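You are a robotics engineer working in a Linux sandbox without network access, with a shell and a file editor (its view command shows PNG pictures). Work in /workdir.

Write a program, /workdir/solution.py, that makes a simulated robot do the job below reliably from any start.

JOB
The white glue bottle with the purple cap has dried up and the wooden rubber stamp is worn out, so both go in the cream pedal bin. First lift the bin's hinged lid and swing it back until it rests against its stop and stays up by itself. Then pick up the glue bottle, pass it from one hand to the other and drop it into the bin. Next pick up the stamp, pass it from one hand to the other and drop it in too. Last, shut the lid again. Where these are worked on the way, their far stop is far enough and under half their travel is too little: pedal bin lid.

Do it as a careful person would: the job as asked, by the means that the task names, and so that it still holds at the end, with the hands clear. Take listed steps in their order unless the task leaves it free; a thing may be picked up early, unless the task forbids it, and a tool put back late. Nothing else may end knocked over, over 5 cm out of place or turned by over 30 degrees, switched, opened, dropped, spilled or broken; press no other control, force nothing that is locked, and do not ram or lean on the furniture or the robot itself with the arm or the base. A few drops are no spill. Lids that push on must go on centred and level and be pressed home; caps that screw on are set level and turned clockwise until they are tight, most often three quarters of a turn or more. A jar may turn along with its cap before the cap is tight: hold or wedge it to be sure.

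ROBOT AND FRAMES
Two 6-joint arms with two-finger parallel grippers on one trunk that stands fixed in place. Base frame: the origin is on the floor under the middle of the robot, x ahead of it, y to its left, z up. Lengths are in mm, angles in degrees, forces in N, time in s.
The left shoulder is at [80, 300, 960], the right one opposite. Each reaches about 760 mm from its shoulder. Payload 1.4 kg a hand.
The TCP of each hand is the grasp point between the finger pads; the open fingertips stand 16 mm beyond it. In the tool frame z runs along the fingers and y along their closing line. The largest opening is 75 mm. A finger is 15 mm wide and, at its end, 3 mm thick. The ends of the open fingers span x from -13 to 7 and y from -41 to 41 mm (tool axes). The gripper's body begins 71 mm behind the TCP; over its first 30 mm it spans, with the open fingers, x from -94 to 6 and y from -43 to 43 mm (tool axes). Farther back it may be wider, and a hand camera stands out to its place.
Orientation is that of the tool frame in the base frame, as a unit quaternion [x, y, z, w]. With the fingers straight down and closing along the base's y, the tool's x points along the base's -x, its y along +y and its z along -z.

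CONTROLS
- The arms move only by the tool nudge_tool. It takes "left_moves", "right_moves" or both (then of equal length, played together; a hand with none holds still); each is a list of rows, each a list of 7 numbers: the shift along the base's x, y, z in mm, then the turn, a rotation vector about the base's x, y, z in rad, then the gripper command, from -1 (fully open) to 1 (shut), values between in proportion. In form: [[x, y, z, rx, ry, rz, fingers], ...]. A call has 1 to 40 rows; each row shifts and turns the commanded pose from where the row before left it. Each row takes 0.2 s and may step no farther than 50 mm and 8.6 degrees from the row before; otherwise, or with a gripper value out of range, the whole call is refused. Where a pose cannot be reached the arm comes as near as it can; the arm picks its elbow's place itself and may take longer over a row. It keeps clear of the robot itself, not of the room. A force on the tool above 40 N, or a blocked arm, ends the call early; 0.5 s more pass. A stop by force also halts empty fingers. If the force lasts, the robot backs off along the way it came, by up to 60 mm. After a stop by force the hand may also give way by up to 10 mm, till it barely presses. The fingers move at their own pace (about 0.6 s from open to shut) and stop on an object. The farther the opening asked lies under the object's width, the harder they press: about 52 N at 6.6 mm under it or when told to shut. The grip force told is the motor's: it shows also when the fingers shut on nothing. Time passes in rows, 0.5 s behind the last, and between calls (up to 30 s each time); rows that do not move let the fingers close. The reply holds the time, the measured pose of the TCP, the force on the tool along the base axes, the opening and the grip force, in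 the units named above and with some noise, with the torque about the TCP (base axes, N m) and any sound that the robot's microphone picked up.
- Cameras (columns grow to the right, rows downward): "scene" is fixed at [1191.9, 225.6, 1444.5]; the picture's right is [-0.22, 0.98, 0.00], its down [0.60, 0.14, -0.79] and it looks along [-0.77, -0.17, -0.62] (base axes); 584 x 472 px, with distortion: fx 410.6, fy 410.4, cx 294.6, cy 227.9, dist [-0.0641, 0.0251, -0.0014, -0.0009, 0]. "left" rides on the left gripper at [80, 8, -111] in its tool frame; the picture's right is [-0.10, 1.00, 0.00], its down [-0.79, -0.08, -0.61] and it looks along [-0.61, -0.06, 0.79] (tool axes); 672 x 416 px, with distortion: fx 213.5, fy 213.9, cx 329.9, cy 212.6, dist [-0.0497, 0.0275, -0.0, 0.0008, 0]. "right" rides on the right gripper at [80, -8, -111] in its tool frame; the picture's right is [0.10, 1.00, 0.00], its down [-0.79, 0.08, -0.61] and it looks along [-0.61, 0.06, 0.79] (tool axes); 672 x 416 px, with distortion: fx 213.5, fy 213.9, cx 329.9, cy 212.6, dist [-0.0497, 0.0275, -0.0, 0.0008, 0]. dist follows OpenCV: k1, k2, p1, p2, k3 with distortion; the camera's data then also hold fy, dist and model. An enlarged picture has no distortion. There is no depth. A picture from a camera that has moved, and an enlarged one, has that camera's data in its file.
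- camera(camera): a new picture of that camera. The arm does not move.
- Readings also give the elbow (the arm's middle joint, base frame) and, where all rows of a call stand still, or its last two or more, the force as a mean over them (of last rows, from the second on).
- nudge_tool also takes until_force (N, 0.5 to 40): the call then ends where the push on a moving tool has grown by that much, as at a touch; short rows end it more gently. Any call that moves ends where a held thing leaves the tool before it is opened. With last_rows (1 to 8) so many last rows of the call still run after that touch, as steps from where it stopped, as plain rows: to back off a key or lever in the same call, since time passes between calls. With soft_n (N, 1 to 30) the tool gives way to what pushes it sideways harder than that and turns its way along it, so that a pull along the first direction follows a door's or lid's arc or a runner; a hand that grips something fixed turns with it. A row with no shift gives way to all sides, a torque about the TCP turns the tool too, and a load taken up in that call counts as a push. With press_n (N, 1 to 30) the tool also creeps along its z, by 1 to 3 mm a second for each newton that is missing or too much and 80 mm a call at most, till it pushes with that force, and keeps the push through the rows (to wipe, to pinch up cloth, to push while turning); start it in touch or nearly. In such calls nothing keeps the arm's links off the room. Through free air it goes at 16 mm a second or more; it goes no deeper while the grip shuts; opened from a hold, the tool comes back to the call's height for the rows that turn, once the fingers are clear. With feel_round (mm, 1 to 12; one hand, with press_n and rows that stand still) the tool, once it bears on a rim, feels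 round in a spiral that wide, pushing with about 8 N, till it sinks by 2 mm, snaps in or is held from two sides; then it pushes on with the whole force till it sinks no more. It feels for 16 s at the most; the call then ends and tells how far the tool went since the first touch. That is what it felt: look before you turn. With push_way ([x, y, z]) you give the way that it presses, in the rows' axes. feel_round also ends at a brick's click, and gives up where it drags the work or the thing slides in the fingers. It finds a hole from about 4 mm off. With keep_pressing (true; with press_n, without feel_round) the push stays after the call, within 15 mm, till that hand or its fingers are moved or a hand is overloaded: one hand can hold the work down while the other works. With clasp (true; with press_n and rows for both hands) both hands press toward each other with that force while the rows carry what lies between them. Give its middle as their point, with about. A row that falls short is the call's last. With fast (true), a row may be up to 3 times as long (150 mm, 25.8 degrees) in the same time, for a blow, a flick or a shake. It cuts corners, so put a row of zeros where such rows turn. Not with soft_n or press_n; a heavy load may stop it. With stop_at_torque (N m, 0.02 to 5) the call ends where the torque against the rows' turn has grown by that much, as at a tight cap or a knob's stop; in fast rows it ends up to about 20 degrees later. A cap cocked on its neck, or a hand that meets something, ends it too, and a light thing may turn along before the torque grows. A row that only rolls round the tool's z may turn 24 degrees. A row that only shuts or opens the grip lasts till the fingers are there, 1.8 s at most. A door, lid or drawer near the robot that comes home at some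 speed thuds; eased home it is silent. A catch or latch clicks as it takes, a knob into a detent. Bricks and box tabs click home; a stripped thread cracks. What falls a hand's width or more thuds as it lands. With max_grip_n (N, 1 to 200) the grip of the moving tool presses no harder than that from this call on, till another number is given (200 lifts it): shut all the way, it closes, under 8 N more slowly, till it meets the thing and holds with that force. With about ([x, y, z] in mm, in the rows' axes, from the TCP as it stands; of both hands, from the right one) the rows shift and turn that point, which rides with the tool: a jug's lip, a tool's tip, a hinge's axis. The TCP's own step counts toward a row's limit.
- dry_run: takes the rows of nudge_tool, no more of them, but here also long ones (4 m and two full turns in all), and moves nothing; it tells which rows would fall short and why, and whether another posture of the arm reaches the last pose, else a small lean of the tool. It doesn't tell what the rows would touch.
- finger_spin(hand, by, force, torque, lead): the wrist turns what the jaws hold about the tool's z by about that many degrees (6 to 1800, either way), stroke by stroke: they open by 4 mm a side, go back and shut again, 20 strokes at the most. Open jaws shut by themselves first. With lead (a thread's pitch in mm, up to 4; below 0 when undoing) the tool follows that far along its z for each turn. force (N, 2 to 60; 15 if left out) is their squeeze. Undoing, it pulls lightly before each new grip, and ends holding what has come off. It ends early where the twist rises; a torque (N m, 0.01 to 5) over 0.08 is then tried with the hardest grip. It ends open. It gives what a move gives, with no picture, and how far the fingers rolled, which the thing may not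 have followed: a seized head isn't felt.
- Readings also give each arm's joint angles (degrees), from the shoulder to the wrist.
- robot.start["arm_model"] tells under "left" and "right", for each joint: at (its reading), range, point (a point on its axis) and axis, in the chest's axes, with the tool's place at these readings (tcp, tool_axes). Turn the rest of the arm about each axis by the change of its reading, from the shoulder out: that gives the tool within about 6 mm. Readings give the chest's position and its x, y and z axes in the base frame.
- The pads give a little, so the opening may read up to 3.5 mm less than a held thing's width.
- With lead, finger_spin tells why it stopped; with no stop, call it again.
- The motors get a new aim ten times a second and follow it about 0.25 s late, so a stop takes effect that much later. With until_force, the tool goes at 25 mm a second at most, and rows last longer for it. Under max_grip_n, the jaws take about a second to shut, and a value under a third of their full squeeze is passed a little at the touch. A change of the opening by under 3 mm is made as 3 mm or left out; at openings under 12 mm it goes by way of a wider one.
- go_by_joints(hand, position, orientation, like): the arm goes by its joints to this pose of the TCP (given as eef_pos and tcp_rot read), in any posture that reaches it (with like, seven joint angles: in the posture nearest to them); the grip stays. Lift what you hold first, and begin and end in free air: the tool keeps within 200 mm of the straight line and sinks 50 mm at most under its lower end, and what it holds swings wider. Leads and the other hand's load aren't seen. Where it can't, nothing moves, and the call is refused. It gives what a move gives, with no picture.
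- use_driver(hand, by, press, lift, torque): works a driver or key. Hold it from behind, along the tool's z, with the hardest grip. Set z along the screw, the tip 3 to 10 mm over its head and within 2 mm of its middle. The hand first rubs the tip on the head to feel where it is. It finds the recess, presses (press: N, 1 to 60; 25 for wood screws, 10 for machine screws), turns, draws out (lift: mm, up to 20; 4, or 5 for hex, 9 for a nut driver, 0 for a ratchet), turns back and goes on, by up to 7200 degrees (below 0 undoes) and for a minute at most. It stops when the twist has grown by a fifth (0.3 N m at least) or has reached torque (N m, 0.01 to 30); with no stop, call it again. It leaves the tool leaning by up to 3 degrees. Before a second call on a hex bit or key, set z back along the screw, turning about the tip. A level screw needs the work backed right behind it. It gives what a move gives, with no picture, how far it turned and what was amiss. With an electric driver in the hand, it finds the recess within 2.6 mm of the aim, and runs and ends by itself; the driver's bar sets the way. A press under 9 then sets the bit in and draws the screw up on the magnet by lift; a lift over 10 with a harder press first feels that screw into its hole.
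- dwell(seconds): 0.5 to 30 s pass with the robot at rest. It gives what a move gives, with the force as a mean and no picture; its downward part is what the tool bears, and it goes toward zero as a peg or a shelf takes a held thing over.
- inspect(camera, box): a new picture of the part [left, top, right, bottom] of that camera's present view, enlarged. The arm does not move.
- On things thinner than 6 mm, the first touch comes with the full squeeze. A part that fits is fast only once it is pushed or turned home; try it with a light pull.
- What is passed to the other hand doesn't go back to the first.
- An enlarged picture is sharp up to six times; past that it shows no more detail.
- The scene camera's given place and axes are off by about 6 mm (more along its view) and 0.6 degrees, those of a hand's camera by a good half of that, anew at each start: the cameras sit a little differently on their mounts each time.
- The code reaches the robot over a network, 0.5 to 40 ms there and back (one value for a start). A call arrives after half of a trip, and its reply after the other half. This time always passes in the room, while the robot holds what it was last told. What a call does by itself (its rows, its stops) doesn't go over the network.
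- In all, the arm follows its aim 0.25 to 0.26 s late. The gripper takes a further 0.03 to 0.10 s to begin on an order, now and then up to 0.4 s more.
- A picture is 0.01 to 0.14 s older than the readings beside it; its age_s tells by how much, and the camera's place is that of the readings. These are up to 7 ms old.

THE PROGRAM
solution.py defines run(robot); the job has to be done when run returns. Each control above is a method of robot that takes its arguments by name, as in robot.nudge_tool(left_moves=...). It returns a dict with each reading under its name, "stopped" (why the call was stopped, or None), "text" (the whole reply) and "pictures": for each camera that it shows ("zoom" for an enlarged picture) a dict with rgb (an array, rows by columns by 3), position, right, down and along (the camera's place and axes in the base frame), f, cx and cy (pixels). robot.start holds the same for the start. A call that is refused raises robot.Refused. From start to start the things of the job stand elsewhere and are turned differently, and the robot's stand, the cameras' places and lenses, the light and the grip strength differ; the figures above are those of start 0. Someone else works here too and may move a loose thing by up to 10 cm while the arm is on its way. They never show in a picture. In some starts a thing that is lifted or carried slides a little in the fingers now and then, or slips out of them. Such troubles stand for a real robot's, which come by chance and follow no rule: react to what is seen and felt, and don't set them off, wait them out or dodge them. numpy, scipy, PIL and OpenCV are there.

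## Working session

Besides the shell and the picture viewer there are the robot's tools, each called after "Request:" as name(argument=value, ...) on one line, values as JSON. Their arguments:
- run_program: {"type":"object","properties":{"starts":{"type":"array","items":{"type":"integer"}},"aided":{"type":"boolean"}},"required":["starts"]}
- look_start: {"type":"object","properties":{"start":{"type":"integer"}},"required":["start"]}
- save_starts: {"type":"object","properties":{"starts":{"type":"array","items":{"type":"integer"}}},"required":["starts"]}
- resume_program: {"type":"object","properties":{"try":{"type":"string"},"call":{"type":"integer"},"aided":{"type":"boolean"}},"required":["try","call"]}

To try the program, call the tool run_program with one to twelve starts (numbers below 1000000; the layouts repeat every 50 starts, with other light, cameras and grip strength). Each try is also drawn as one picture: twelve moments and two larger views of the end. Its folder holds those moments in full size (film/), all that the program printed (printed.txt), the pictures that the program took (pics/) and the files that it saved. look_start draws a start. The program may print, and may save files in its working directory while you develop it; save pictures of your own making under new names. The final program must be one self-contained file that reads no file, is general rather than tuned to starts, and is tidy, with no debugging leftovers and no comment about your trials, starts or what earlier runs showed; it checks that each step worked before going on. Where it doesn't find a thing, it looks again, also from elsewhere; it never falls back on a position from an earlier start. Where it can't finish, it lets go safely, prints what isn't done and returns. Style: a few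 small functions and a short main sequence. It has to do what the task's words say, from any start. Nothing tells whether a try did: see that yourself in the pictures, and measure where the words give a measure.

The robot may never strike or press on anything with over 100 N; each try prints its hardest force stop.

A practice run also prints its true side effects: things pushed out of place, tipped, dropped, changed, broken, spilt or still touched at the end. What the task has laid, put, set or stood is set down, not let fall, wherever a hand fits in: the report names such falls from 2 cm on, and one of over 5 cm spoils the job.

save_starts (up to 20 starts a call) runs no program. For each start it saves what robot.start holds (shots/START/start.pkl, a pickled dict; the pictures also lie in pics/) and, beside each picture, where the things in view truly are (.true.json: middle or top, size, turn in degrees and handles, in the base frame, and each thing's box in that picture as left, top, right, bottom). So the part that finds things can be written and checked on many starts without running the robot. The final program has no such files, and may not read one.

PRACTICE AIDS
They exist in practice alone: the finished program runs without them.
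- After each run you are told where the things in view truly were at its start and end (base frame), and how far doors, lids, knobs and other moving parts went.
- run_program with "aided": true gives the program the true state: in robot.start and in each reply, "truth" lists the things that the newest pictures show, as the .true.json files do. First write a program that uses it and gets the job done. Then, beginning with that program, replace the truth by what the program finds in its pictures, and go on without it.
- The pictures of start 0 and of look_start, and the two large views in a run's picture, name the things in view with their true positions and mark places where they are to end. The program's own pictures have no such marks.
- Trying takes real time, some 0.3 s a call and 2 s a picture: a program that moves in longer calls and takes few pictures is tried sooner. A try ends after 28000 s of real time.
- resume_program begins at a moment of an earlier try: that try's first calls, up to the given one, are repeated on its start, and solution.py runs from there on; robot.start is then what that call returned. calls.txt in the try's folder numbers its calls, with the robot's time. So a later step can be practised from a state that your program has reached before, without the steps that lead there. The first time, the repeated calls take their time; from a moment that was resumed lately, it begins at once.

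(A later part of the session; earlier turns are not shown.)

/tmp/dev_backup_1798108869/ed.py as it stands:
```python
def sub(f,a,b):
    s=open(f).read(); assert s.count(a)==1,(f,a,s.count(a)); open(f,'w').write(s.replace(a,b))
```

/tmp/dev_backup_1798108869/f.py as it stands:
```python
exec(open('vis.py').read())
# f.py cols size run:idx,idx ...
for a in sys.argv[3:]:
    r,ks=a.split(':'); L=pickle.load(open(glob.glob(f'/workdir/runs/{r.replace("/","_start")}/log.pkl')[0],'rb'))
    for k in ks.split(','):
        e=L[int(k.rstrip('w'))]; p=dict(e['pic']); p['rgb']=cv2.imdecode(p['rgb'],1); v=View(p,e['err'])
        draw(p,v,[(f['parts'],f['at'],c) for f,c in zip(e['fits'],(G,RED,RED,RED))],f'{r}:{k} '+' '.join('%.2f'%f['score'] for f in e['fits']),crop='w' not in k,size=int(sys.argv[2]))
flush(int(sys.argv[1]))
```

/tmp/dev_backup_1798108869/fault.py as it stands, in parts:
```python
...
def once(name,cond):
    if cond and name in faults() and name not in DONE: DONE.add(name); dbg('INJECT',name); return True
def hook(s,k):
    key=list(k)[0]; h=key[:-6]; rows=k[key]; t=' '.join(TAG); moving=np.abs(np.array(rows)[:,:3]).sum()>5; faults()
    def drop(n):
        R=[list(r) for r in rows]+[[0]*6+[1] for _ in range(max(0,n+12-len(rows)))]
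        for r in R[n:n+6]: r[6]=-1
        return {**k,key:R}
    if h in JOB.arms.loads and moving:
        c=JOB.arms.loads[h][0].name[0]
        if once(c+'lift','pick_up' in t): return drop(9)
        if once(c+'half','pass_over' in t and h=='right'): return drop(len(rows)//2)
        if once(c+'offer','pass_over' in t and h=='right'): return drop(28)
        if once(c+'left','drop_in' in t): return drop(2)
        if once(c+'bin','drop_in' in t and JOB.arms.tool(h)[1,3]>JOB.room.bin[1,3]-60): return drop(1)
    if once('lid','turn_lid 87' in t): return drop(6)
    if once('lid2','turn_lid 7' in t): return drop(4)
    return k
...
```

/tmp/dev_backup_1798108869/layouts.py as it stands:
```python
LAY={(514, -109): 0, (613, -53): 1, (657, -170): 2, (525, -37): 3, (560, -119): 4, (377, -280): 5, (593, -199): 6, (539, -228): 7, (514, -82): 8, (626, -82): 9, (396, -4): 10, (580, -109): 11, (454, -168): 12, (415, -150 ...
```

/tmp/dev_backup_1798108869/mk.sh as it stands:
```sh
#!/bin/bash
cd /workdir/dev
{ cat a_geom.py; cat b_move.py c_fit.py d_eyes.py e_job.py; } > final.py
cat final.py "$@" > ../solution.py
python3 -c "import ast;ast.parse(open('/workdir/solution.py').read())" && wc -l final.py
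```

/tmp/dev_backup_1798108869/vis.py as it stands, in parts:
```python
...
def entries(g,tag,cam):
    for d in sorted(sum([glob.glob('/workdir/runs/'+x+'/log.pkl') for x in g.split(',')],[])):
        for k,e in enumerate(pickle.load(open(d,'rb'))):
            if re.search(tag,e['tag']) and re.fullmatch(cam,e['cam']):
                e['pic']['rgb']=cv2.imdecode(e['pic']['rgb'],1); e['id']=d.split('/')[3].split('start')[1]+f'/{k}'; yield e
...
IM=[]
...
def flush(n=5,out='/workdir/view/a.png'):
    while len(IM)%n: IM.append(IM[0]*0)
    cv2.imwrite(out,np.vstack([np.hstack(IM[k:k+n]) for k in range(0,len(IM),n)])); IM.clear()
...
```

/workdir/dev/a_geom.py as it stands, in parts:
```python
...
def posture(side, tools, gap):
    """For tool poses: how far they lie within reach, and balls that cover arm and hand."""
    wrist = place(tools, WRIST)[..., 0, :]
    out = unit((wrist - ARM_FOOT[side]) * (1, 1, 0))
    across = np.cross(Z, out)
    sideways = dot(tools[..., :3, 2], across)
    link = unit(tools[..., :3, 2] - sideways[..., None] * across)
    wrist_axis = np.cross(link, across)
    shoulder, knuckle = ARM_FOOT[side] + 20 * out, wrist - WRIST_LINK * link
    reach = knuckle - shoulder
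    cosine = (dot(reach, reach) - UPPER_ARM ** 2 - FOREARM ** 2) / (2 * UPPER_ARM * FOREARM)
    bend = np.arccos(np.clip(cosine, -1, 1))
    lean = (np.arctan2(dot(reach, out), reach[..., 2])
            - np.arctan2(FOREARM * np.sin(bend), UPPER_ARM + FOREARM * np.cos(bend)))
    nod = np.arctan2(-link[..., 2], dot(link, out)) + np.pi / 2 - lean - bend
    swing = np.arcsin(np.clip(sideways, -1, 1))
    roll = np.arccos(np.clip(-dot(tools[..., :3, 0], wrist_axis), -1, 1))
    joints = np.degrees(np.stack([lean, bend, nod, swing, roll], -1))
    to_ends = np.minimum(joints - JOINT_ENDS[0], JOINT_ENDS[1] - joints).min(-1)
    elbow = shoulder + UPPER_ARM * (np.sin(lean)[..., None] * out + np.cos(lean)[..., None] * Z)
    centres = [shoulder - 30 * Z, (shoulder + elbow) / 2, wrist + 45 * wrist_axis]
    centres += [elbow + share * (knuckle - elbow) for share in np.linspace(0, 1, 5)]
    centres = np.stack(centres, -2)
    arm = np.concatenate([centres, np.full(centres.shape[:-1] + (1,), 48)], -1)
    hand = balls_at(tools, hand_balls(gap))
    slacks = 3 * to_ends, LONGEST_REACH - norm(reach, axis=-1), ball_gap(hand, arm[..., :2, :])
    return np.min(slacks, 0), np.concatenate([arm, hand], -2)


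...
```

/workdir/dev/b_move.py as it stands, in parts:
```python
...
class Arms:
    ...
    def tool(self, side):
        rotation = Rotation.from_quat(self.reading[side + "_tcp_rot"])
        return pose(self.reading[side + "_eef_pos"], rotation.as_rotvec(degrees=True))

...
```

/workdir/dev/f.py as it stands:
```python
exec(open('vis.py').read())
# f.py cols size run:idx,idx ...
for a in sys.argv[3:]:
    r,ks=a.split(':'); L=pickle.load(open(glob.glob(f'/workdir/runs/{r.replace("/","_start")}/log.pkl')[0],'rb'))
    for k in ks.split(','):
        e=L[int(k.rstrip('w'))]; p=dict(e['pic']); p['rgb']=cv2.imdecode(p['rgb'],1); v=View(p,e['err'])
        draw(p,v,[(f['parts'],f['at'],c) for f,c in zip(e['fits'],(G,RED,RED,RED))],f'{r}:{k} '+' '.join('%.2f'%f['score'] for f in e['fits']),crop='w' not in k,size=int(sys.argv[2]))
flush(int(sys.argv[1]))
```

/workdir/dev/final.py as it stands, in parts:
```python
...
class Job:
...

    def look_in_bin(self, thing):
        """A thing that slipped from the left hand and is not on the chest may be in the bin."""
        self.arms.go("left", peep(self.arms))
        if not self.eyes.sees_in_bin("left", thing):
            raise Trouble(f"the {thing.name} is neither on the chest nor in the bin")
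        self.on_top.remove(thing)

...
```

```bash
cd /workdir/dev && sed -i 's/np.concatenate(\[arm, hand\], -2)/np.concatenate([arm[..., 1:, :], hand], -2)/' a_geom.py; export OMP_NUM_THREADS=1; (python3 t6.py 0 1 2 3 4 5 6 7 8 9 > /tmp/a.txt &  python3 t6.py 10 11 12 13 14 15 16 17 18 19 > /tmp/b.txt; wait); cat /tmp/a.txt /tmp/b.txt | sed 's/  */ /g; s/\. / /g; s/\.\]/]/g; s/\[ /[/g; s/\.0//g'
```

```text
0 pick [3 70] 44 meet [571 -103 785] in [131] tilt 54 [58 48] [-41 13] -16 gap 54 drop [-22 15 -4] [-53 55] rows 13 31 6
 pick [-1 61] 32 meet [586 -93 830] in [153] tilt 87 [68 27] [-11 8] -5 gap 28 drop [-5 -2 0] [15 58] rows 17 37 11
1 pick [2 44] 37 meet [524 -44 847] in [130] tilt 92 [51 36] [-27 15] -16 gap 71 drop [24 6 -17] [19 66] rows 17 35 5
 pick [1 70] 43 meet [521 -125 783] in [139] tilt 56 [62 32] [-47 26] -15 gap 16 drop [-15 17 -43] [-50 78] rows 11 31 10
2 pick [1 44] 37 meet [561 -136 830] in [135] tilt 9 [48 42] [-22 0] -6 gap 23 drop [-24 2 -12] [-29 60] rows 9 25 6
 pick [1 70] 43 meet [488 -142 818] in [59] tilt 55 [69 39] [-51 28] -19 gap 19 drop [-24 9 -17] [-35 62] rows 11 24 11
3 pick [-2 59] 24 meet [501 -27 767] in [131] tilt 46 [62 37] [-9 20] 0 gap 23 drop [-25 2 -20] [-23 64] rows 9 55 5
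 pick [-1 59] 32 meet [506 -107 807] in [134] tilt 39 [74 38] [-39 22] -13 gap 13 drop [-23 15 -45] [-31 79] rows 11 27 10
4 pick [7 62] 40 meet [446 -72 774] in [132] tilt 61 [86 52] [-11 31] -5 gap 35 drop [-25 8 -15] [-35 61] rows 14 27 7
 pick [-0 70] 27 meet [432 -136 786] in [110] tilt 64 [84 34] [-27 30] -18 gap 20 drop [-14 20 -48] [-56 81] rows 12 30 12
5 pick [2 70] 61 meet [447 -143 783] in [120] tilt 27 [73 47] [-38 18] -2 gap 14 drop [-24 10 -19] [-34 63] rows 10 46 7
 pick [-3 70] 43 meet [430 -123 780] in [107] tilt 54 [97 55] [-33 29] -14 gap 20 drop [-15 21 -48] [-55 81] rows 13 29 12
6 pick [5 60] 40 meet [458 -86 793] in [40] tilt 22 [73 47] [-34 17] -2 gap 14 drop [-25 0 -16] [-22 63] rows 10 24 5
 pick [1 70] 43 meet [498 -90 803] in [68] tilt 64 [95 46] [-30 23] -14 gap 13 drop [-27 12 -24] [-24 64] rows 18 22 9
7 pick [2 70] 54 meet [526 -113 885] in [135] tilt 30 [59 42] [-30 2] -5 gap 18 drop [-24 -0 -13] [-24 61] rows 10 28 6
 pick [-0 70] 43 meet [514 -180 793] in [134] tilt 51 [65 34] [-54 26] -17 gap 16 drop [-17 11 -40] [-48 77] rows 10 36 10
8 pick [7 68] 40 meet [529 -82 798] in [136] tilt 30 [84 40] [-42 9] -2 gap 20 drop [-22 9 -15] [-47 62] rows 16 27 6
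 pick [-2 70] 43 meet [516 -139 801] in [133] tilt 49 [76 61] [-54 22] -15 gap 18 drop [-14 7 -36] [-59 75] rows 16 26 11
9 pick [2 44] 37 meet [491 -63 871] in [131] tilt 80 [68 41] [-1 17] -14 gap 32 drop [-26 5 -7] [-30 56] rows 14 29 6
 pick [1 70] 43 meet [466 -76 792] in [91] tilt 49 [81 32] [-35 24] -14 gap 13 drop [-18 19 -42] [-48 77] rows 11 30 11
10 pick [5 70] 38 meet [459 -21 803] in [126] tilt 42 [70 66] [-32 22] -1 gap 21 drop [-20 17 -20] [-55 64] rows 15 30 7
 pick [15 70] 26 meet [461 -122 796] in [131] tilt 57 [97 52] [-44 25] -18 gap 17 drop [-4 9 -42] [-68 78] rows 19 30 11
11 pick [6 57] 39 meet [487 -206 813] in [113] tilt 16 [31 57] [-50 10] -5 gap 22 drop [-20 11 -13] [-42 61] rows 9 31 6
 pick [-1 69] 33 meet [517 -145 787] in [137] tilt 59 [80 51] [-34 21] -15 gap 17 drop [-22 16 -40] [-37 76] rows 15 27 11
12 pick [2 70] 102 meet [445 -191 792] in [116] tilt 27 [42 70] [-50 20] -1 gap 34 drop [-17 18 -19] [-56 64] rows 10 37 6
 pick [-1 70] 43 meet [434 -191 830] in [104] tilt 35 [79 37] [-52 13] -15 gap 14 drop [-7 9 -42] [-65 78] rows 12 54 10
13 pick [3 70] 89 meet [522 -143 816] in [133] tilt 22 [62 48] [-35 6] -0 gap 14 drop [-24 6 -20] [-25 64] rows 10 27 5
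 pick [-1 70] 43 meet [481 -168 787] in [107] tilt 53 [79 44] [-44 28] -18 gap 19 drop [-17 5 -34] [-40 74] rows 10 32 10
14 pick [2 70] 76 meet [469 -78 765] in [149] tilt 35 [69 57] [-20 23] 1 gap 26 drop [-24 8 -21] [-37 65] rows 8 30 7
 pick [5 70] 43 meet [460 -96 822] in [137] tilt 38 [84 44] [-34 19] -13 gap 12 drop [-21 17 -48] [-39 81] rows 9 36 12
15 pick [2 70] 87 meet [448 -67 768] in [62] tilt 43 [52 51] [-52 29] -3 gap 29 drop [-14 22 -18] [-62 62] rows 10 25 5
 pick [3 70] 43 meet [518 -99 811] in [138] tilt 52 [83 57] [-35 13] -17 gap 17 drop [-17 9 -40] [-42 77] rows 16 38 9
16 pick [5 61] 40 meet [451 -144 793] in [130] tilt 27 [73 43] [-42 20] -3 gap 17 drop [-21 13 -17] [-43 62] rows 10 30 6
 pick [3 70] 38 meet [452 -192 792] in [127] tilt 50 [79 52] [-50 30] -15 gap 20 drop [-15 23 -48] [-58 81] rows 11 29 11
17 pick [65 48] 25 meet [549 -108 795] in [132] tilt 53 [47 48] [-24 14] -19 gap 42 drop [-23 14 -2] [-50 52] rows 16 31 6
 pick [-0 70] 43 meet [568 -148 840] in [136] tilt 36 [50 50] [-36 4] -13 gap 19 drop [-27 10 -21] [-25 64] rows 10 25 11
18 pick [4 69] 40 meet [466 -176 799] in [134] tilt 36 [54 48] [-45 15] -10 gap 32 drop [-22 12 -10] [-49 58] rows 8 29 6
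 pick [-1 70] 43 meet [455 -133 826] in [130] tilt 33 [82 45] [-42 16] -13 gap 14 drop [-12 12 -44] [-47 79] rows 10 33 10
19 pick [85 50] 25 meet [471 -138 828] in [110] tilt 36 [61 40] [-43 25] -9 gap 25 drop [-23 9 -11] [-44 59] rows 12 24 5
 pick [-0 70] 43 meet [512 -186 841] in [134] tilt 31 [63 51] [-44 8] -15 gap 15 drop [-18 5 -34] [-37 74] rows 11 29 10
```

```bash
cd /workdir/dev && python3 - <<'EOF'
from ed import sub
sub('fault.py',"        if once(c+'bin',","        if once(c+'over','drop_in' in t and JOB.arms.tool(h)[1,3]+np.array(rows)[:,1].sum()>JOB.room.bin[1,3]-30): return drop(min(len(rows),28))\n        if once(c+'bin',")
EOF
echo "PLAN={0:'glift shalf',2:'goffer shalf',3:'gleft sleft',4:'gleft sleft',7:'ghalf soffer lid lid2',8:'gnobin',9:'soffer gover',10:'gleft sleft',6:'gover sover',12:'gmoved smoved',13:'gbin snomeet'}" > plan.py; ./mk.sh spy.py layouts.py plan.py fault.py
```

```text
1064 final.py
```

Request:
run_program(starts=[150,152,153,154,156,157,158,159,160,162,163], aided=true)

```text
start 150: the program ran to its end; ended at 368 s after 221 calls; force stops 0; side effects: none; picture: runs/015_start150/film.png
truly, at the start (base frame, mm): pedal bin lid middle [590.0, 221.0, 803.0], turned to -0.0 degrees (shut 0.0, open 94.0); glue bottle middle [514.0, -109.0, 802.0], turned -162.0 degrees; rubber stamp middle [617.0, -227.0, 754.0], turned -130.0 degrees; top chest drawer middle [581.0, -269.0, 608.0], slid to 0.0 (shut 0.0, open 290.0); glue jar lid middle [720.0, -210.0, 767.0], turned -90.0 degrees; glue jar middle [720.0, -210.0, 742.0], turned -90.0 degrees; pedal bin middle [590.0, 220.0, 612.0], turned 180.0 degrees
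truly, at the end (base frame, mm): pedal bin lid middle [588.0, 219.0, 803.0], turned to -0.0 degrees (shut 0.0, open 94.0)
truly, parts that move: pedal bin lid turns from 0 (shut) to 94 (open) degrees: -0 at the start, -0 to 94 on the way, -0 at the end; top chest drawer slides from 0 (shut) to 290 (open) mm: 0 at the start, 0 to 0 on the way, 0 at the end; pedal turns from 0 (shut) to 6 (open) degrees: -0 at the start, -0 to -0 on the way, -0 at the end; second chest drawer slides from 0 (shut) to 290 (open) mm: 0 at the start, 0 to 0 on the way, 0 at the end
Trouble: the glue bottle slipped out of the right hand.
Trouble: the stamp slipped out of the right hand.
The glue bottle and the stamp are in the bin and its lid is shut.

start 152: the program ran to its end; ended at 545 s after 335 calls; force stops 0; side effects: none; picture: runs/015_start152/film.png
truly, at the start (base frame, mm): pedal bin lid middle [590.0, 171.0, 803.0], turned to -0.0 degrees (shut 0.0, open 94.0); glue bottle middle [657.0, -170.0, 802.0], turned -61.0 degrees; rubber stamp middle [533.0, -291.0, 754.0], turned -35.0 degrees; top chest drawer middle [581.0, -319.0, 608.0], slid to 0.0 (shut 0.0, open 290.0); glue jar lid middle [720.0, -260.0, 767.0], turned -90.0 degrees; glue jar middle [720.0, -260.0, 742.0], turned -90.0 degrees; pedal bin middle [590.0, 170.0, 612.0], turned 180.0 degrees
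truly, at the end (base frame, mm): pedal bin lid middle [588.0, 167.0, 803.0], turned to -0.0 degrees (shut 0.0, open 94.0); glue jar lid middle [720.0, -260.0, 767.0], turned -90.0 degrees
truly, parts that move: pedal bin lid turns from 0 (shut) to 94 (open) degrees: -0 at the start, -0 to 94 on the way, -0 at the end; top chest drawer slides from 0 (shut) to 290 (open) mm: 0 at the start, 0 to 0 on the way, 0 at the end; pedal turns from 0 (shut) to 6 (open) degrees: -0 at the start, -0 to -0 on the way, -0 at the end; second chest drawer slides from 0 (shut) to 290 (open) mm: 0 at the start, 0 to 0 on the way, 0 at the end
Trouble: the glue bottle slipped out of the right hand.
Trouble: the glue bottle slipped out of the right hand.
Trouble: the left hand does not see the glue bottle where it should be.
Trouble: the stamp slipped out of the right hand.
Trouble: the left hand does not see the stamp where it should be.
Trouble: no room to pass the stamp.
The glue bottle and the stamp are in the bin and its lid is shut.

start 153: the program ran to its end; ended at 313 s after 220 calls; force stops 0; side effects: none; picture: runs/015_start153/film.png
truly, at the start (base frame, mm): pedal bin lid middle [540.0, 221.0, 803.0], turned to -0.0 degrees (shut 0.0, open 94.0); glue bottle middle [525.0, -37.0, 802.0], turned 149.0 degrees; rubber stamp middle [630.0, -339.0, 754.0], turned 106.0 degrees; top chest drawer middle [531.0, -269.0, 608.0], slid to 0.0 (shut 0.0, open 290.0); glue jar lid middle [670.0, -210.0, 767.0], turned -90.0 degrees; glue jar middle [670.0, -210.0, 742.0], turned -90.0 degrees; pedal bin middle [540.0, 220.0, 612.0], turned 180.0 degrees; second chest drawer middle [531.0, -269.0, 465.0], slid to 0.0 (shut 0.0, open 290.0); pedal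 middle [540.0, 370.0, 479.0], turned to -0.0 degrees (shut 0.0, open 6.0)
truly, at the end (base frame, mm): pedal bin lid middle [543.0, 70.0, 914.0], turned to 94.0 degrees (shut 0.0, open 94.0); glue bottle middle [556.0, -112.0, 736.0], turned 135.0 degrees; rubber stamp middle [630.0, -339.0, 754.0], turned 106.0 degrees; glue jar lid middle [670.0, -210.0, 767.0], turned -90.0 degrees
truly, parts that move: pedal bin lid turns from 0 (shut) to 94 (open) degrees: -0 at the start, -0 to 94 on the way, 94 at the end; top chest drawer slides from 0 (shut) to 290 (open) mm: 0 at the start, 0 to 0 on the way, 0 at the end; second chest drawer slides from 0 (shut) to 290 (open) mm: 0 at the start, 0 to 0 on the way, 0 at the end; pedal turns from 0 (shut) to 6 (open) degrees: -0 at the start, -0 to -0 on the way, -0 at the end
Trouble: the glue bottle slipped out of the left hand.
Trouble: no room to grasp the glue bottle.
Trouble: no room to grasp the glue bottle.
Trouble: no room to grasp the glue bottle.
Trouble: no room to grasp the glue bottle.
Trouble: no room to grasp the glue bottle.
Trouble: no room to grasp the glue bottle.
Trouble: no room to grasp the glue bottle.
Trouble: no room to grasp the glue bottle.
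Trouble: no room to grasp the glue bottle.
Not done: throw the glue bottle away, throw the stamp away, shut the lid.

start 154: the program ran to its end; ended at 296 s after 208 calls; force stops 0; side effects: none; picture: runs/015_start154/film.png
truly, at the start (base frame, mm): pedal bin lid middle [490.0, 171.0, 803.0], turned to -0.0 degrees (shut 0.0, open 94.0); glue bottle middle [560.0, -119.0, 802.0], turned -149.0 degrees; rubber stamp middle [367.0, -442.0, 754.0], turned 160.0 degrees; glue jar lid middle [620.0, -260.0, 767.0], turned -90.0 degrees; glue jar middle [620.0, -260.0, 742.0], turned -90.0 degrees; top chest drawer middle [481.0, -319.0, 608.0], slid to 0.0 (shut 0.0, open 290.0); pedal bin middle [490.0, 170.0, 612.0], turned 180.0 degrees; pedal middle [490.0, 320.0, 479.0], turned to -0.0 degrees (shut 0.0, open 6.0); second chest drawer middle [481.0, -319.0, 465.0], slid to 0.0 (shut 0.0, open 290.0)
truly, at the end (base frame, mm): pedal bin lid middle [487.0, 21.0, 914.0], turned to 94.0 degrees (shut 0.0, open 94.0); glue bottle middle [421.0, -240.0, 736.0], turned 177.0 degrees; rubber stamp middle [367.0, -442.0, 754.0], turned 160.0 degrees; glue jar lid middle [620.0, -260.0, 767.0], turned -90.0 degrees; glue jar middle [620.0, -260.0, 742.0], turned -90.0 degrees
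truly, parts that move: pedal bin lid turns from 0 (shut) to 94 (open) degrees: -0 at the start, -0 to 94 on the way, 94 at the end; top chest drawer slides from 0 (shut) to 290 (open) mm: 0 at the start, 0 to 0 on the way, 0 at the end; pedal turns from 0 (shut) to 6 (open) degrees: -0 at the start, -0 to -0 on the way, -0 at the end; second chest drawer slides from 0 (shut) to 290 (open) mm: 0 at the start, 0 to 0 on the way, 0 at the end
Trouble: the glue bottle slipped out of the left hand.
Trouble: no room to grasp the glue bottle.
Trouble: no room to grasp the glue bottle.
Trouble: no room to grasp the glue bottle.
Trouble: no room to grasp the glue bottle.
Trouble: no room to grasp the glue bottle.
Trouble: no room to grasp the glue bottle.
Trouble: no room to grasp the glue bottle.
Trouble: no room to grasp the glue bottle.
Trouble: no room to grasp the glue bottle.
Not done: throw the glue bottle away, throw the stamp away, shut the lid.

start 156: the program ran to its end; ended at 351 s after 213 calls; force stops 0; side effects: none; picture: runs/015_start156/film.png
truly, at the start (base frame, mm): pedal bin lid middle [590.0, 171.0, 803.0], turned to -0.0 degrees (shut 0.0, open 94.0); glue bottle middle [593.0, -199.0, 802.0], turned 102.0 degrees; rubber stamp middle [505.0, -371.0, 754.0], turned 68.0 degrees; top chest drawer middle [581.0, -319.0, 608.0], slid to 0.0 (shut 0.0, open 290.0); glue jar lid middle [720.0, -260.0, 767.0], turned -90.0 degrees; glue jar middle [720.0, -260.0, 742.0], turned -90.0 degrees; pedal bin middle [590.0, 170.0, 612.0], turned 180.0 degrees
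truly, at the end (base frame, mm): pedal bin lid middle [588.0, 169.0, 803.0], turned to -0.0 degrees (shut 0.0, open 94.0); glue jar lid middle [720.0, -260.0, 767.0], turned -90.0 degrees
truly, parts that move: pedal bin lid turns from 0 (shut) to 94 (open) degrees: -0 at the start, -0 to 94 on the way, -0 at the end; top chest drawer slides from 0 (shut) to 290 (open) mm: 0 at the start, 0 to 0 on the way, 0 at the end; pedal turns from 0 (shut) to 6 (open) degrees: -0 at the start, -0 to -0 on the way, -0 at the end; second chest drawer slides from 0 (shut) to 290 (open) mm: 0 at the start, 0 to 0 on the way, 0 at the end
Trouble: the glue bottle slipped out of the left hand.
Trouble: the stamp slipped out of the left hand.
The glue bottle and the stamp are in the bin and its lid is shut.

start 157: the program ran to its end; ended at 721 s after 491 calls; force stops 0; side effects: none; picture: runs/015_start157/film.png
truly, at the start (base frame, mm): pedal bin lid middle [540.0, 221.0, 803.0], turned to -0.0 degrees (shut 0.0, open 94.0); glue bottle middle [539.0, -228.0, 802.0], turned 110.0 degrees; rubber stamp middle [519.0, -380.0, 754.0], turned -64.0 degrees; top chest drawer middle [531.0, -269.0, 608.0], slid to 0.0 (shut 0.0, open 290.0); glue jar lid middle [670.0, -210.0, 767.0], turned -90.0 degrees; glue jar middle [670.0, -210.0, 742.0], turned -90.0 degrees; pedal bin middle [540.0, 220.0, 612.0], turned 180.0 degrees; pedal middle [540.0, 370.0, 479.0], turned to -0.0 degrees (shut 0.0, open 6.0); second chest drawer middle [531.0, -269.0, 465.0], slid to 0.0 (shut 0.0, open 290.0)
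truly, at the end (base frame, mm): pedal bin lid middle [541.0, 71.0, 914.0], turned to 94.0 degrees (shut 0.0, open 94.0); glue bottle middle [538.0, 262.0, 485.0], turned -85.0 degrees; bin top [540.0, 219.0, 464.0], turned -180.0 degrees; rubber stamp middle [610.0, -91.0, 731.0], turned -98.0 degrees; glue jar lid middle [670.0, -210.0, 767.0], turned -90.0 degrees
truly, parts that move: pedal bin lid turns from 0 (shut) to 94 (open) degrees: -0 at the start, -0 to 94 on the way, 94 at the end; top chest drawer slides from 0 (shut) to 290 (open) mm: 0 at the start, 0 to 0 on the way, 0 at the end; pedal turns from 0 (shut) to 6 (open) degrees: -0 at the start, -0 to -0 on the way, -0 at the end; second chest drawer slides from 0 (shut) to 290 (open) mm: 0 at the start, 0 to 0 on the way, 0 at the end
Trouble: the glue bottle slipped out of the right hand.
Trouble: the left hand does not see the glue bottle where it should be.
Trouble: the left hand does not see the glue bottle where it should be.
Trouble: the glue bottle slipped out of the right hand.
Trouble: the left hand does not see the glue bottle where it should be.
Trouble: the left hand does not see the glue bottle where it should be.
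Trouble: the left hand does not see the glue bottle where it should be.
Trouble: the stamp slipped out of the right hand.
Trouble: no room to grasp the stamp.
Trouble: no room to grasp the stamp.
Trouble: no room to grasp the stamp.
Trouble: no room to grasp the stamp.
Trouble: no room to grasp the stamp.
Trouble: no room to grasp the stamp.
Trouble: no room to grasp the stamp.
Trouble: no room to grasp the stamp.
Trouble: no room to grasp the stamp.
Not done: throw the stamp away, shut the lid.

start 158: the program ran to its end; ended at 399 s after 248 calls; force stops 0; side effects: none; picture: runs/015_start158/film.png
truly, at the start (base frame, mm): pedal bin lid middle [540.0, 271.0, 803.0], turned to -0.0 degrees (shut 0.0, open 94.0); glue bottle middle [514.0, -82.0, 802.0], turned 43.0 degrees; rubber stamp middle [458.0, -207.0, 754.0], turned 31.0 degrees; top chest drawer middle [531.0, -219.0, 608.0], slid to 0.0 (shut 0.0, open 290.0); glue jar lid middle [670.0, -160.0, 767.0], turned -90.0 degrees; glue jar middle [670.0, -160.0, 742.0], turned -90.0 degrees; pedal bin middle [540.0, 270.0, 612.0], turned 180.0 degrees; pedal middle [540.0, 420.0, 479.0], turned to -0.0 degrees (shut 0.0, open 6.0); second chest drawer middle [531.0, -219.0, 465.0], slid to 0.0 (shut 0.0, open 290.0)
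truly, at the end (base frame, mm): pedal bin lid middle [541.0, 121.0, 914.0], turned to 94.0 degrees (shut 0.0, open 94.0); glue bottle middle [454.0, 25.0, 802.0], turned -19.0 degrees; rubber stamp middle [458.0, -207.0, 754.0], turned 31.0 degrees; glue jar lid middle [670.0, -160.0, 767.0], turned -90.0 degrees
truly, parts that move: pedal bin lid turns from 0 (shut) to 94 (open) degrees: -0 at the start, -0 to 94 on the way, 94 at the end; top chest drawer slides from 0 (shut) to 290 (open) mm: 0 at the start, 0 to 0 on the way, 0 at the end; pedal turns from 0 (shut) to 6 (open) degrees: -0 at the start, -0 to -0 on the way, -0 at the end; second chest drawer slides from 0 (shut) to 290 (open) mm: 0 at the start, 0 to 0 on the way, 0 at the end
Trouble: injected.
Trouble: injected.
Trouble: injected.
Trouble: injected.
Trouble: injected.
Trouble: injected.
Trouble: injected.
Trouble: injected.
Trouble: injected.
Trouble: injected.
Not done: throw the glue bottle away, throw the stamp away, shut the lid.

start 159: the program ran to its end; ended at 486 s after 301 calls; force stops 0; side effects: none; picture: runs/015_start159/film.png
truly, at the start (base frame, mm): pedal bin lid middle [540.0, 221.0, 803.0], turned to -0.0 degrees (shut 0.0, open 94.0); glue bottle middle [626.0, -82.0, 802.0], turned -149.0 degrees; rubber stamp middle [426.0, -146.0, 754.0], turned -69.0 degrees; top chest drawer middle [531.0, -269.0, 608.0], slid to 0.0 (shut 0.0, open 290.0); glue jar lid middle [670.0, -210.0, 767.0], turned -90.0 degrees; glue jar middle [670.0, -210.0, 742.0], turned -90.0 degrees; pedal bin middle [540.0, 220.0, 612.0], turned 180.0 degrees; pedal middle [540.0, 370.0, 479.0], turned to -0.0 degrees (shut 0.0, open 6.0); second chest drawer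 middle [531.0, -269.0, 465.0], slid to 0.0 (shut 0.0, open 290.0)
truly, at the end (base frame, mm): pedal bin lid middle [541.0, 72.0, 914.0], turned to 94.0 degrees (shut 0.0, open 94.0); glue bottle middle [592.0, 245.0, 485.0], turned 37.0 degrees; bin top [540.0, 220.0, 464.0], turned -180.0 degrees; rubber stamp middle [426.0, -146.0, 754.0], turned -69.0 degrees; glue jar lid middle [670.0, -210.0, 767.0], turned -90.0 degrees
truly, parts that move: pedal bin lid turns from 0 (shut) to 94 (open) degrees: -0 at the start, -0 to 94 on the way, 94 at the end; top chest drawer slides from 0 (shut) to 290 (open) mm: 0 at the start, 0 to 0 on the way, 0 at the end; pedal turns from 0 (shut) to 6 (open) degrees: -0 at the start, -0 to -0 on the way, -0 at the end; second chest drawer slides from 0 (shut) to 290 (open) mm: 0 at the start, 0 to 0 on the way, 0 at the end
Trouble: the glue bottle slipped out of the left hand.
Trouble: the glue bottle is neither on the chest nor in the bin.
Trouble: the glue bottle is neither on the chest nor in the bin.
Trouble: the glue bottle is neither on the chest nor in the bin.
Trouble: the glue bottle is neither on the chest nor in the bin.
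Trouble: the glue bottle is neither on the chest nor in the bin.
Trouble: the glue bottle is neither on the chest nor in the bin.
Trouble: the glue bottle is neither on the chest nor in the bin.
Trouble: the glue bottle is neither on the chest nor in the bin.
Trouble: the glue bottle is neither on the chest nor in the bin.
Not done: throw the glue bottle away, throw the stamp away, shut the lid.

start 160: the program ran to its end; ended at 429 s after 276 calls; force stops 0; side effects: none; picture: runs/015_start160/film.png
truly, at the start (base frame, mm): pedal bin lid middle [490.0, 271.0, 803.0], turned to -0.0 degrees (shut 0.0, open 94.0); glue bottle middle [396.0, -4.0, 802.0], turned -139.0 degrees; rubber stamp middle [361.0, -116.0, 754.0], turned 69.0 degrees; glue jar lid middle [620.0, -160.0, 767.0], turned -90.0 degrees; top chest drawer middle [481.0, -219.0, 608.0], slid to 0.0 (shut 0.0, open 290.0); glue jar middle [620.0, -160.0, 742.0], turned -90.0 degrees; pedal bin middle [490.0, 270.0, 612.0], turned 180.0 degrees; pedal middle [490.0, 420.0, 479.0], turned to -0.0 degrees (shut 0.0, open 6.0); second chest drawer middle [481.0, -219.0, 465.0], slid to 0.0 (shut 0.0, open 290.0)
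truly, at the end (base frame, mm): pedal bin lid middle [493.0, 120.0, 914.0], turned to 94.0 degrees (shut 0.0, open 94.0); glue bottle middle [417.0, -321.0, 736.0], turned -73.0 degrees; rubber stamp middle [361.0, -116.0, 754.0], turned 69.0 degrees; glue jar lid middle [620.0, -160.0, 767.0], turned -90.0 degrees; glue jar middle [620.0, -160.0, 742.0], turned -90.0 degrees
truly, parts that move: pedal bin lid turns from 0 (shut) to 94 (open) degrees: -0 at the start, -0 to 94 on the way, 94 at the end; top chest drawer slides from 0 (shut) to 290 (open) mm: 0 at the start, 0 to 0 on the way, 0 at the end; pedal turns from 0 (shut) to 6 (open) degrees: -0 at the start, -0 to -0 on the way, -0 at the end; second chest drawer slides from 0 (shut) to 290 (open) mm: 0 at the start, 0 to 0 on the way, 0 at the end
Trouble: the glue bottle slipped out of the left hand.
Trouble: the left hand does not see the open bin where it should be.
Trouble: the left hand does not see the open bin where it should be.
Trouble: no room to grasp the glue bottle.
Trouble: no room to grasp the glue bottle.
Trouble: no room to grasp the glue bottle.
Trouble: no room to grasp the glue bottle.
Trouble: no room to grasp the glue bottle.
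Trouble: no room to grasp the glue bottle.
Trouble: no room to grasp the glue bottle.
Not done: throw the glue bottle away, throw the stamp away, shut the lid.

start 162: the program ran to its end; ended at 283 s after 170 calls; force stops 0; side effects: none; picture: runs/015_start162/film.png
truly, at the start (base frame, mm): pedal bin lid middle [490.0, 171.0, 803.0], turned to -0.0 degrees (shut 0.0, open 94.0); glue bottle middle [454.0, -168.0, 802.0], turned 170.0 degrees; rubber stamp middle [478.0, -395.0, 754.0], turned 66.0 degrees; glue jar lid middle [620.0, -260.0, 767.0], turned -90.0 degrees; glue jar middle [620.0, -260.0, 742.0], turned -90.0 degrees; top chest drawer middle [481.0, -319.0, 608.0], slid to 0.0 (shut 0.0, open 290.0); pedal bin middle [490.0, 170.0, 612.0], turned 180.0 degrees; pedal middle [490.0, 320.0, 479.0], turned to -0.0 degrees (shut 0.0, open 6.0); second chest drawer middle [481.0, -319.0, 465.0], slid to 0.0 (shut 0.0, open 290.0)
truly, at the end (base frame, mm): pedal bin lid middle [492.0, 171.0, 803.0], turned to -0.0 degrees (shut 0.0, open 94.0); glue jar lid middle [620.0, -260.0, 767.0], turned -90.0 degrees; glue jar middle [620.0, -260.0, 742.0], turned -90.0 degrees
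truly, parts that move: pedal bin lid turns from 0 (shut) to 94 (open) degrees: -0 at the start, -0 to 94 on the way, -0 at the end; top chest drawer slides from 0 (shut) to 290 (open) mm: 0 at the start, 0 to 0 on the way, 0 at the end; pedal turns from 0 (shut) to 6 (open) degrees: -0 at the start, -0 to -0 on the way, -0 at the end; second chest drawer slides from 0 (shut) to 290 (open) mm: 0 at the start, 0 to 0 on the way, 0 at the end
The glue bottle and the stamp are in the bin and its lid is shut.

start 163: the program ran to its end; ended at 416 s after 299 calls; force stops 0; side effects: none; picture: runs/015_start163/film.png
truly, at the start (base frame, mm): pedal bin lid middle [540.0, 171.0, 803.0], turned to -0.0 degrees (shut 0.0, open 94.0); glue bottle middle [415.0, -150.0, 802.0], turned -88.0 degrees; rubber stamp middle [524.0, -343.0, 754.0], turned 145.0 degrees; glue jar lid middle [670.0, -260.0, 767.0], turned -90.0 degrees; top chest drawer middle [531.0, -319.0, 608.0], slid to 0.0 (shut 0.0, open 290.0); glue jar middle [670.0, -260.0, 742.0], turned -90.0 degrees; pedal bin middle [540.0, 170.0, 612.0], turned 180.0 degrees; pedal middle [540.0, 320.0, 479.0], turned to -0.0 degrees (shut 0.0, open 6.0); second chest drawer middle [531.0, -319.0, 465.0], slid to 0.0 (shut 0.0, open 290.0)
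truly, at the end (base frame, mm): pedal bin lid middle [540.0, 22.0, 914.0], turned to 94.0 degrees (shut 0.0, open 94.0); glue bottle middle [549.0, 148.0, 496.0], turned 36.0 degrees; bin top [540.0, 170.0, 464.0], turned 180.0 degrees; rubber stamp middle [463.0, -331.0, 754.0], turned 153.0 degrees; glue jar lid middle [670.0, -260.0, 767.0], turned -90.0 degrees; glue jar middle [670.0, -260.0, 742.0], turned -90.0 degrees
truly, parts that move: pedal bin lid turns from 0 (shut) to 94 (open) degrees: -0 at the start, -0 to 94 on the way, 94 at the end; top chest drawer slides from 0 (shut) to 290 (open) mm: 0 at the start, 0 to 0 on the way, 0 at the end; pedal turns from 0 (shut) to 6 (open) degrees: -0 at the start, -0 to -0 on the way, -0 at the end; second chest drawer slides from 0 (shut) to 290 (open) mm: 0 at the start, 0 to 0 on the way, 0 at the end
Trouble: the glue bottle slipped out of the left hand.
Trouble: injected.
Trouble: injected.
Trouble: injected.
Trouble: injected.
Trouble: injected.
Trouble: injected.
Trouble: injected.
Trouble: injected.
Trouble: injected.
Trouble: injected.
Not done: throw the stamp away, shut the lid.
```

```bash
cd /workdir/dev && for s in 152 157 160; do echo == $s; grep -E 'TROUBLE|INJECT|FIT .*(close_in left 55|look_in_hand|drop_in)|set_down' ../runs/015_start$s/dbg.txt | grep -v 'no room to grasp' | sed 's/  */ /g; s/close_in left 55//; s/look_in_hand right/LIH/; s/the left hand does not see/NOSEE/' | cut -c1-90; done
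cat > v17.py <<'EOF'
exec(open('vis.py').read())
for e in list(entries(sys.argv[1],'look_in_bin','leftz'))[:5]:
        im=e['pic']['rgb'][:,:,::-1]; h,w=im.shape[:2]; im=cv2.resize(im[:,(w-h)//2:(w+h)//2],(280,280),interpolation=cv2.INTER_AREA); cv2.putText(im,e['id'],(2,12),0,.42,(255,255,0),1); IM.append(im)
flush(5)
EOF
python3 v17.py '015*159'
```

```text
== 152
FIT 37 LIH 0.61 13/25 [7.8 2.2 0.2] [-0.4 -3.9 -2.9] 1.7
INJECT goffer
TROUBLE the glue bottle slipped out of the right hand
TROUBLE the glue bottle slipped out of the right hand
FIT 81 LIH 0.47 15/25 [-3.9 -1.6 4.4] [2.3 3. 1.6] 1.2
FIT 83 LIH 0.42 12/25 [ 3.5 5.3 -2.8] [-1.8 -0.6 0.2] 0.9
FIT 85  glue bottle 0.28 0/1 [ 4.6 -46.2 -11.2] [-1.9 -1.2 11.1] 1.7
TROUBLE NOSEE the glue bottle where it should be
FIT 89 LIH 0.42 12/25 [0. 0.4 0.1] [-0.3 -1.6 0.5] 1.0
FIT 91 LIH 0.43 12/25 [ 1.4 3.5 -1.1] [ 1.1 4.6 -0.2] 1.1
FIT 93  glue bottle 0.45 0/1 [ 27.4 -31.8 23.2] [ 5.7 -11.2 -20.7] 1.3
FIT 95  glue bottle 0.42 0/1 [-0.9 0.2 2.6] [-1.4 -0.9 -0.5] 1.4
FIT 97 drop_in_bin glue bottle 0.46 0/1 [-3.5 -1.4 11.5] [-1.8 4.7 2.9] 0.7
FIT 112 LIH 0.55 12/25 [-4.4 0.9 1.5] [ 0.1 -0.2 1.2] 0.7
INJECT shalf
TROUBLE the stamp slipped out of the right hand
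FIT 136 LIH 0.38 14/25 [ -1.9 -20.1 -10.8] [-0.2 -2.8 -7.1] 0.8
FIT 138 LIH 0.32 15/25 [-16.8 -6.9 11.2] [-0.1 -1.3 2.7] 0.6
FIT 140  stamp 0.16 0/1 [-22. -41.1 -3.4] [-3.9 -2.4 -5.7] 0.9
TROUBLE NOSEE the stamp where it should be
FIT 144 LIH 0.35 8/25 [ -0.8 1.2 -15. ] [1.6 3.2 3.8] 0.7
TROUBLE no room to pass the stamp
 set_down
FIT 172 LIH 0.61 13/25 [ 0.7 -0.9 -3.3] [ 2.2 0.8 -3.8] 0.6
FIT 174 LIH 0.61 12/25 [-0.6 -0.4 0.2] [ 1.5 -2.7 -2.3] 0.5
FIT 176  stamp 0.59 0/1 [ 2.8 -5.6 -5. ] [3. 5.4 9.9] 1.1
FIT 178  stamp 0.52 0/1 [-1.2 0.4 2.6] [-0.8 -1.2 -0.7] 1.3
FIT 180 drop_in_bin stamp 0.64 0/1 [ 1.9 4.4 -1.6] [-0.1 2. -1.1] 0.8
== 157
INJECT lid
FIT 39 LIH 0.63 12/25 [ 3.6 -0.6 0.5] [-0.5 0.1 0.1] 1.4
INJECT ghalf
TROUBLE the glue bottle slipped out of the right hand
FIT 61 LIH 0.38 22/25 [ 5.1 -7.7 -20. ] [-5. 2.8 1.3] 0.9
FIT 63 LIH 0.4 12/25 [ 4.9 5.8 -1.8] [ 2.3 -0.4 0. ] 1.1
FIT 65  glue bottle 0.2 0/1 [-7.5 12.9 11.6] [-0.4 -3.9 -2.5] 1.6
TROUBLE NOSEE the glue bottle where it should be
FIT 69 LIH 0.38 12/25 [ 2.6 6.1 -0.9] [0.1 1.1 0.8] 0.7
FIT 71 LIH 0.42 12/25 [-1.7 -6.1 -0.6] [2.7 1. 0.9] 1.1
FIT 73  glue bottle 0.24 0/1 [-24.4 -40.8 11.6] [-4. 5.3 0.3] 1.6
TROUBLE NOSEE the glue bottle where it should be
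 set_down
TROUBLE the glue bottle slipped out of the right hand
FIT 113 LIH 0.47 19/25 [ 1.9 4.9 -1.8] [1.3 2. 4.5] 1.0
FIT 115 LIH 0.47 11/25 [ 0.8 2.2 -1.6] [-2.4 -0.3 4.1] 1.0
FIT 117  glue bottle 0.33 0/1 [-28.6 14.3 31.8] [-5.6 7.8 12.5] 1.1
TROUBLE NOSEE the glue bottle where it should be
FIT 121 LIH 0.46 12/25 [-0.6 -0.7 0.5] [-1.8 -1.9 0.1] 0.9
FIT 123 LIH 0.46 12/25 [-0.6 1.2 -0.7] [-0.9 -2.6 1.4] 0.9
FIT 125  glue bottle 0.32 0/1 [-35.1 12.5 7.6] [ 9.1 -14.8 1.5] 1.1
TROUBLE NOSEE the glue bottle where it should be
 set_down
FIT 153 LIH 0.42 19/25 [ 4.3 5.4 -5.1] [-0.6 -4. 1.8] 0.9
FIT 155 LIH 0.55 12/25 [ 1.2 3.2 -2.7] [ 3.2 -0. 0.6] 0.9
FIT 157  glue bottle 0.25 0/1 [-8. 6.8 1.6] [ 4.6 -2.7 2.9] 1.4
TROUBLE NOSEE the glue bottle where it should be
FIT 161 LIH 0.61 11/25 [-1.6 -3.1 0. ] [ 2. -0.8 1.7] 0.8
FIT 163 LIH 0.52 13/25 [ 1.7 7.5 -0.2] [-3. -0.8 0.3] 0.9
FIT 165  glue bottle 0.64 0/1 [-10.2 -4.6 37.9] [ 3.4 5.7 -5.4] 1.3
FIT 167  glue bottle 0.56 0/1 [-1.3 -2.1 -1.8] [0.5 1.7 2.6] 1.2
FIT 169 drop_in_bin glue bottle 0.51 0/1 [ 6.7 -13.8 6.8] [-0.1 -2.8 -1.7] 1.0
FIT 184 LIH 0.52 12/25 [-1.6 -0.3 0.9] [ 0.3 -0.7 -0.1] 0.8
INJECT soffer
TROUBLE the stamp slipped out of the right hand
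 set_down
== 160
FIT 40 LIH 0.64 12/25 [1.7 0.5 0. ] [-0.4 0.9 -2.8] 1.1
FIT 42 LIH 0.69 12/25 [-0.6 0.6 6.9] [-1.5 1.6 -0.9] 1.1
FIT 44  glue bottle 0.62 0/1 [ 3.2 -10.8 -8.2] [-4.1 -4.1 1.5] 1.6
FIT 46  glue bottle 0.64 0/1 [-4.8 5. 1.6] [ 1.3 -1. 1.9] 1.6
INJECT gleft
TROUBLE the glue bottle slipped out of the left hand
FIT 77 drop_in_bin glue bottle 0.17 0/1 [ 19.3 -24.2 12.9] [5.8 1.8 2.4] 1.0
TROUBLE NOSEE the open bin where it should be
FIT 81 drop_in_bin glue bottle 0.21 0/1 [ 5.9 -13.9 2.3] [-1.8 -0.7 2.4] 0.8
TROUBLE NOSEE the open bin where it should be
 set_down
 set_down
```

View /workdir/view/a.png

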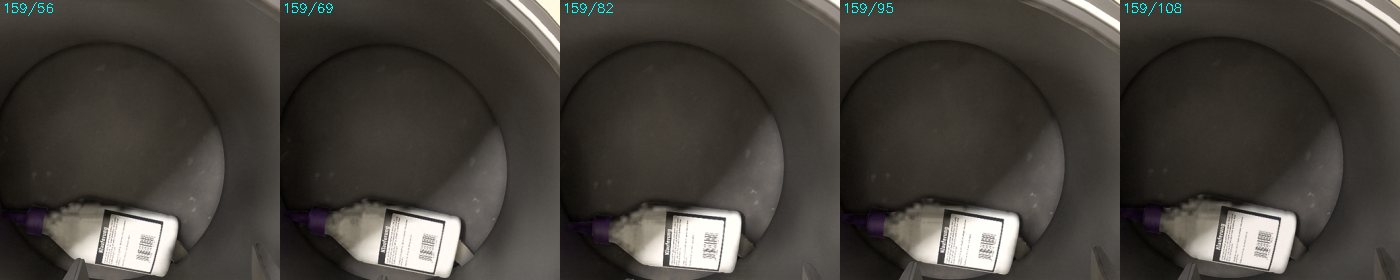

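```bash
cd /workdir/dev && python3 f.py 5 300 015/152:81w,85w,136w,138w,140w 015/157:61w,65w,113w,117w,153w,157w,165w 015/160:77w,81w
```

```text
(no output)
```

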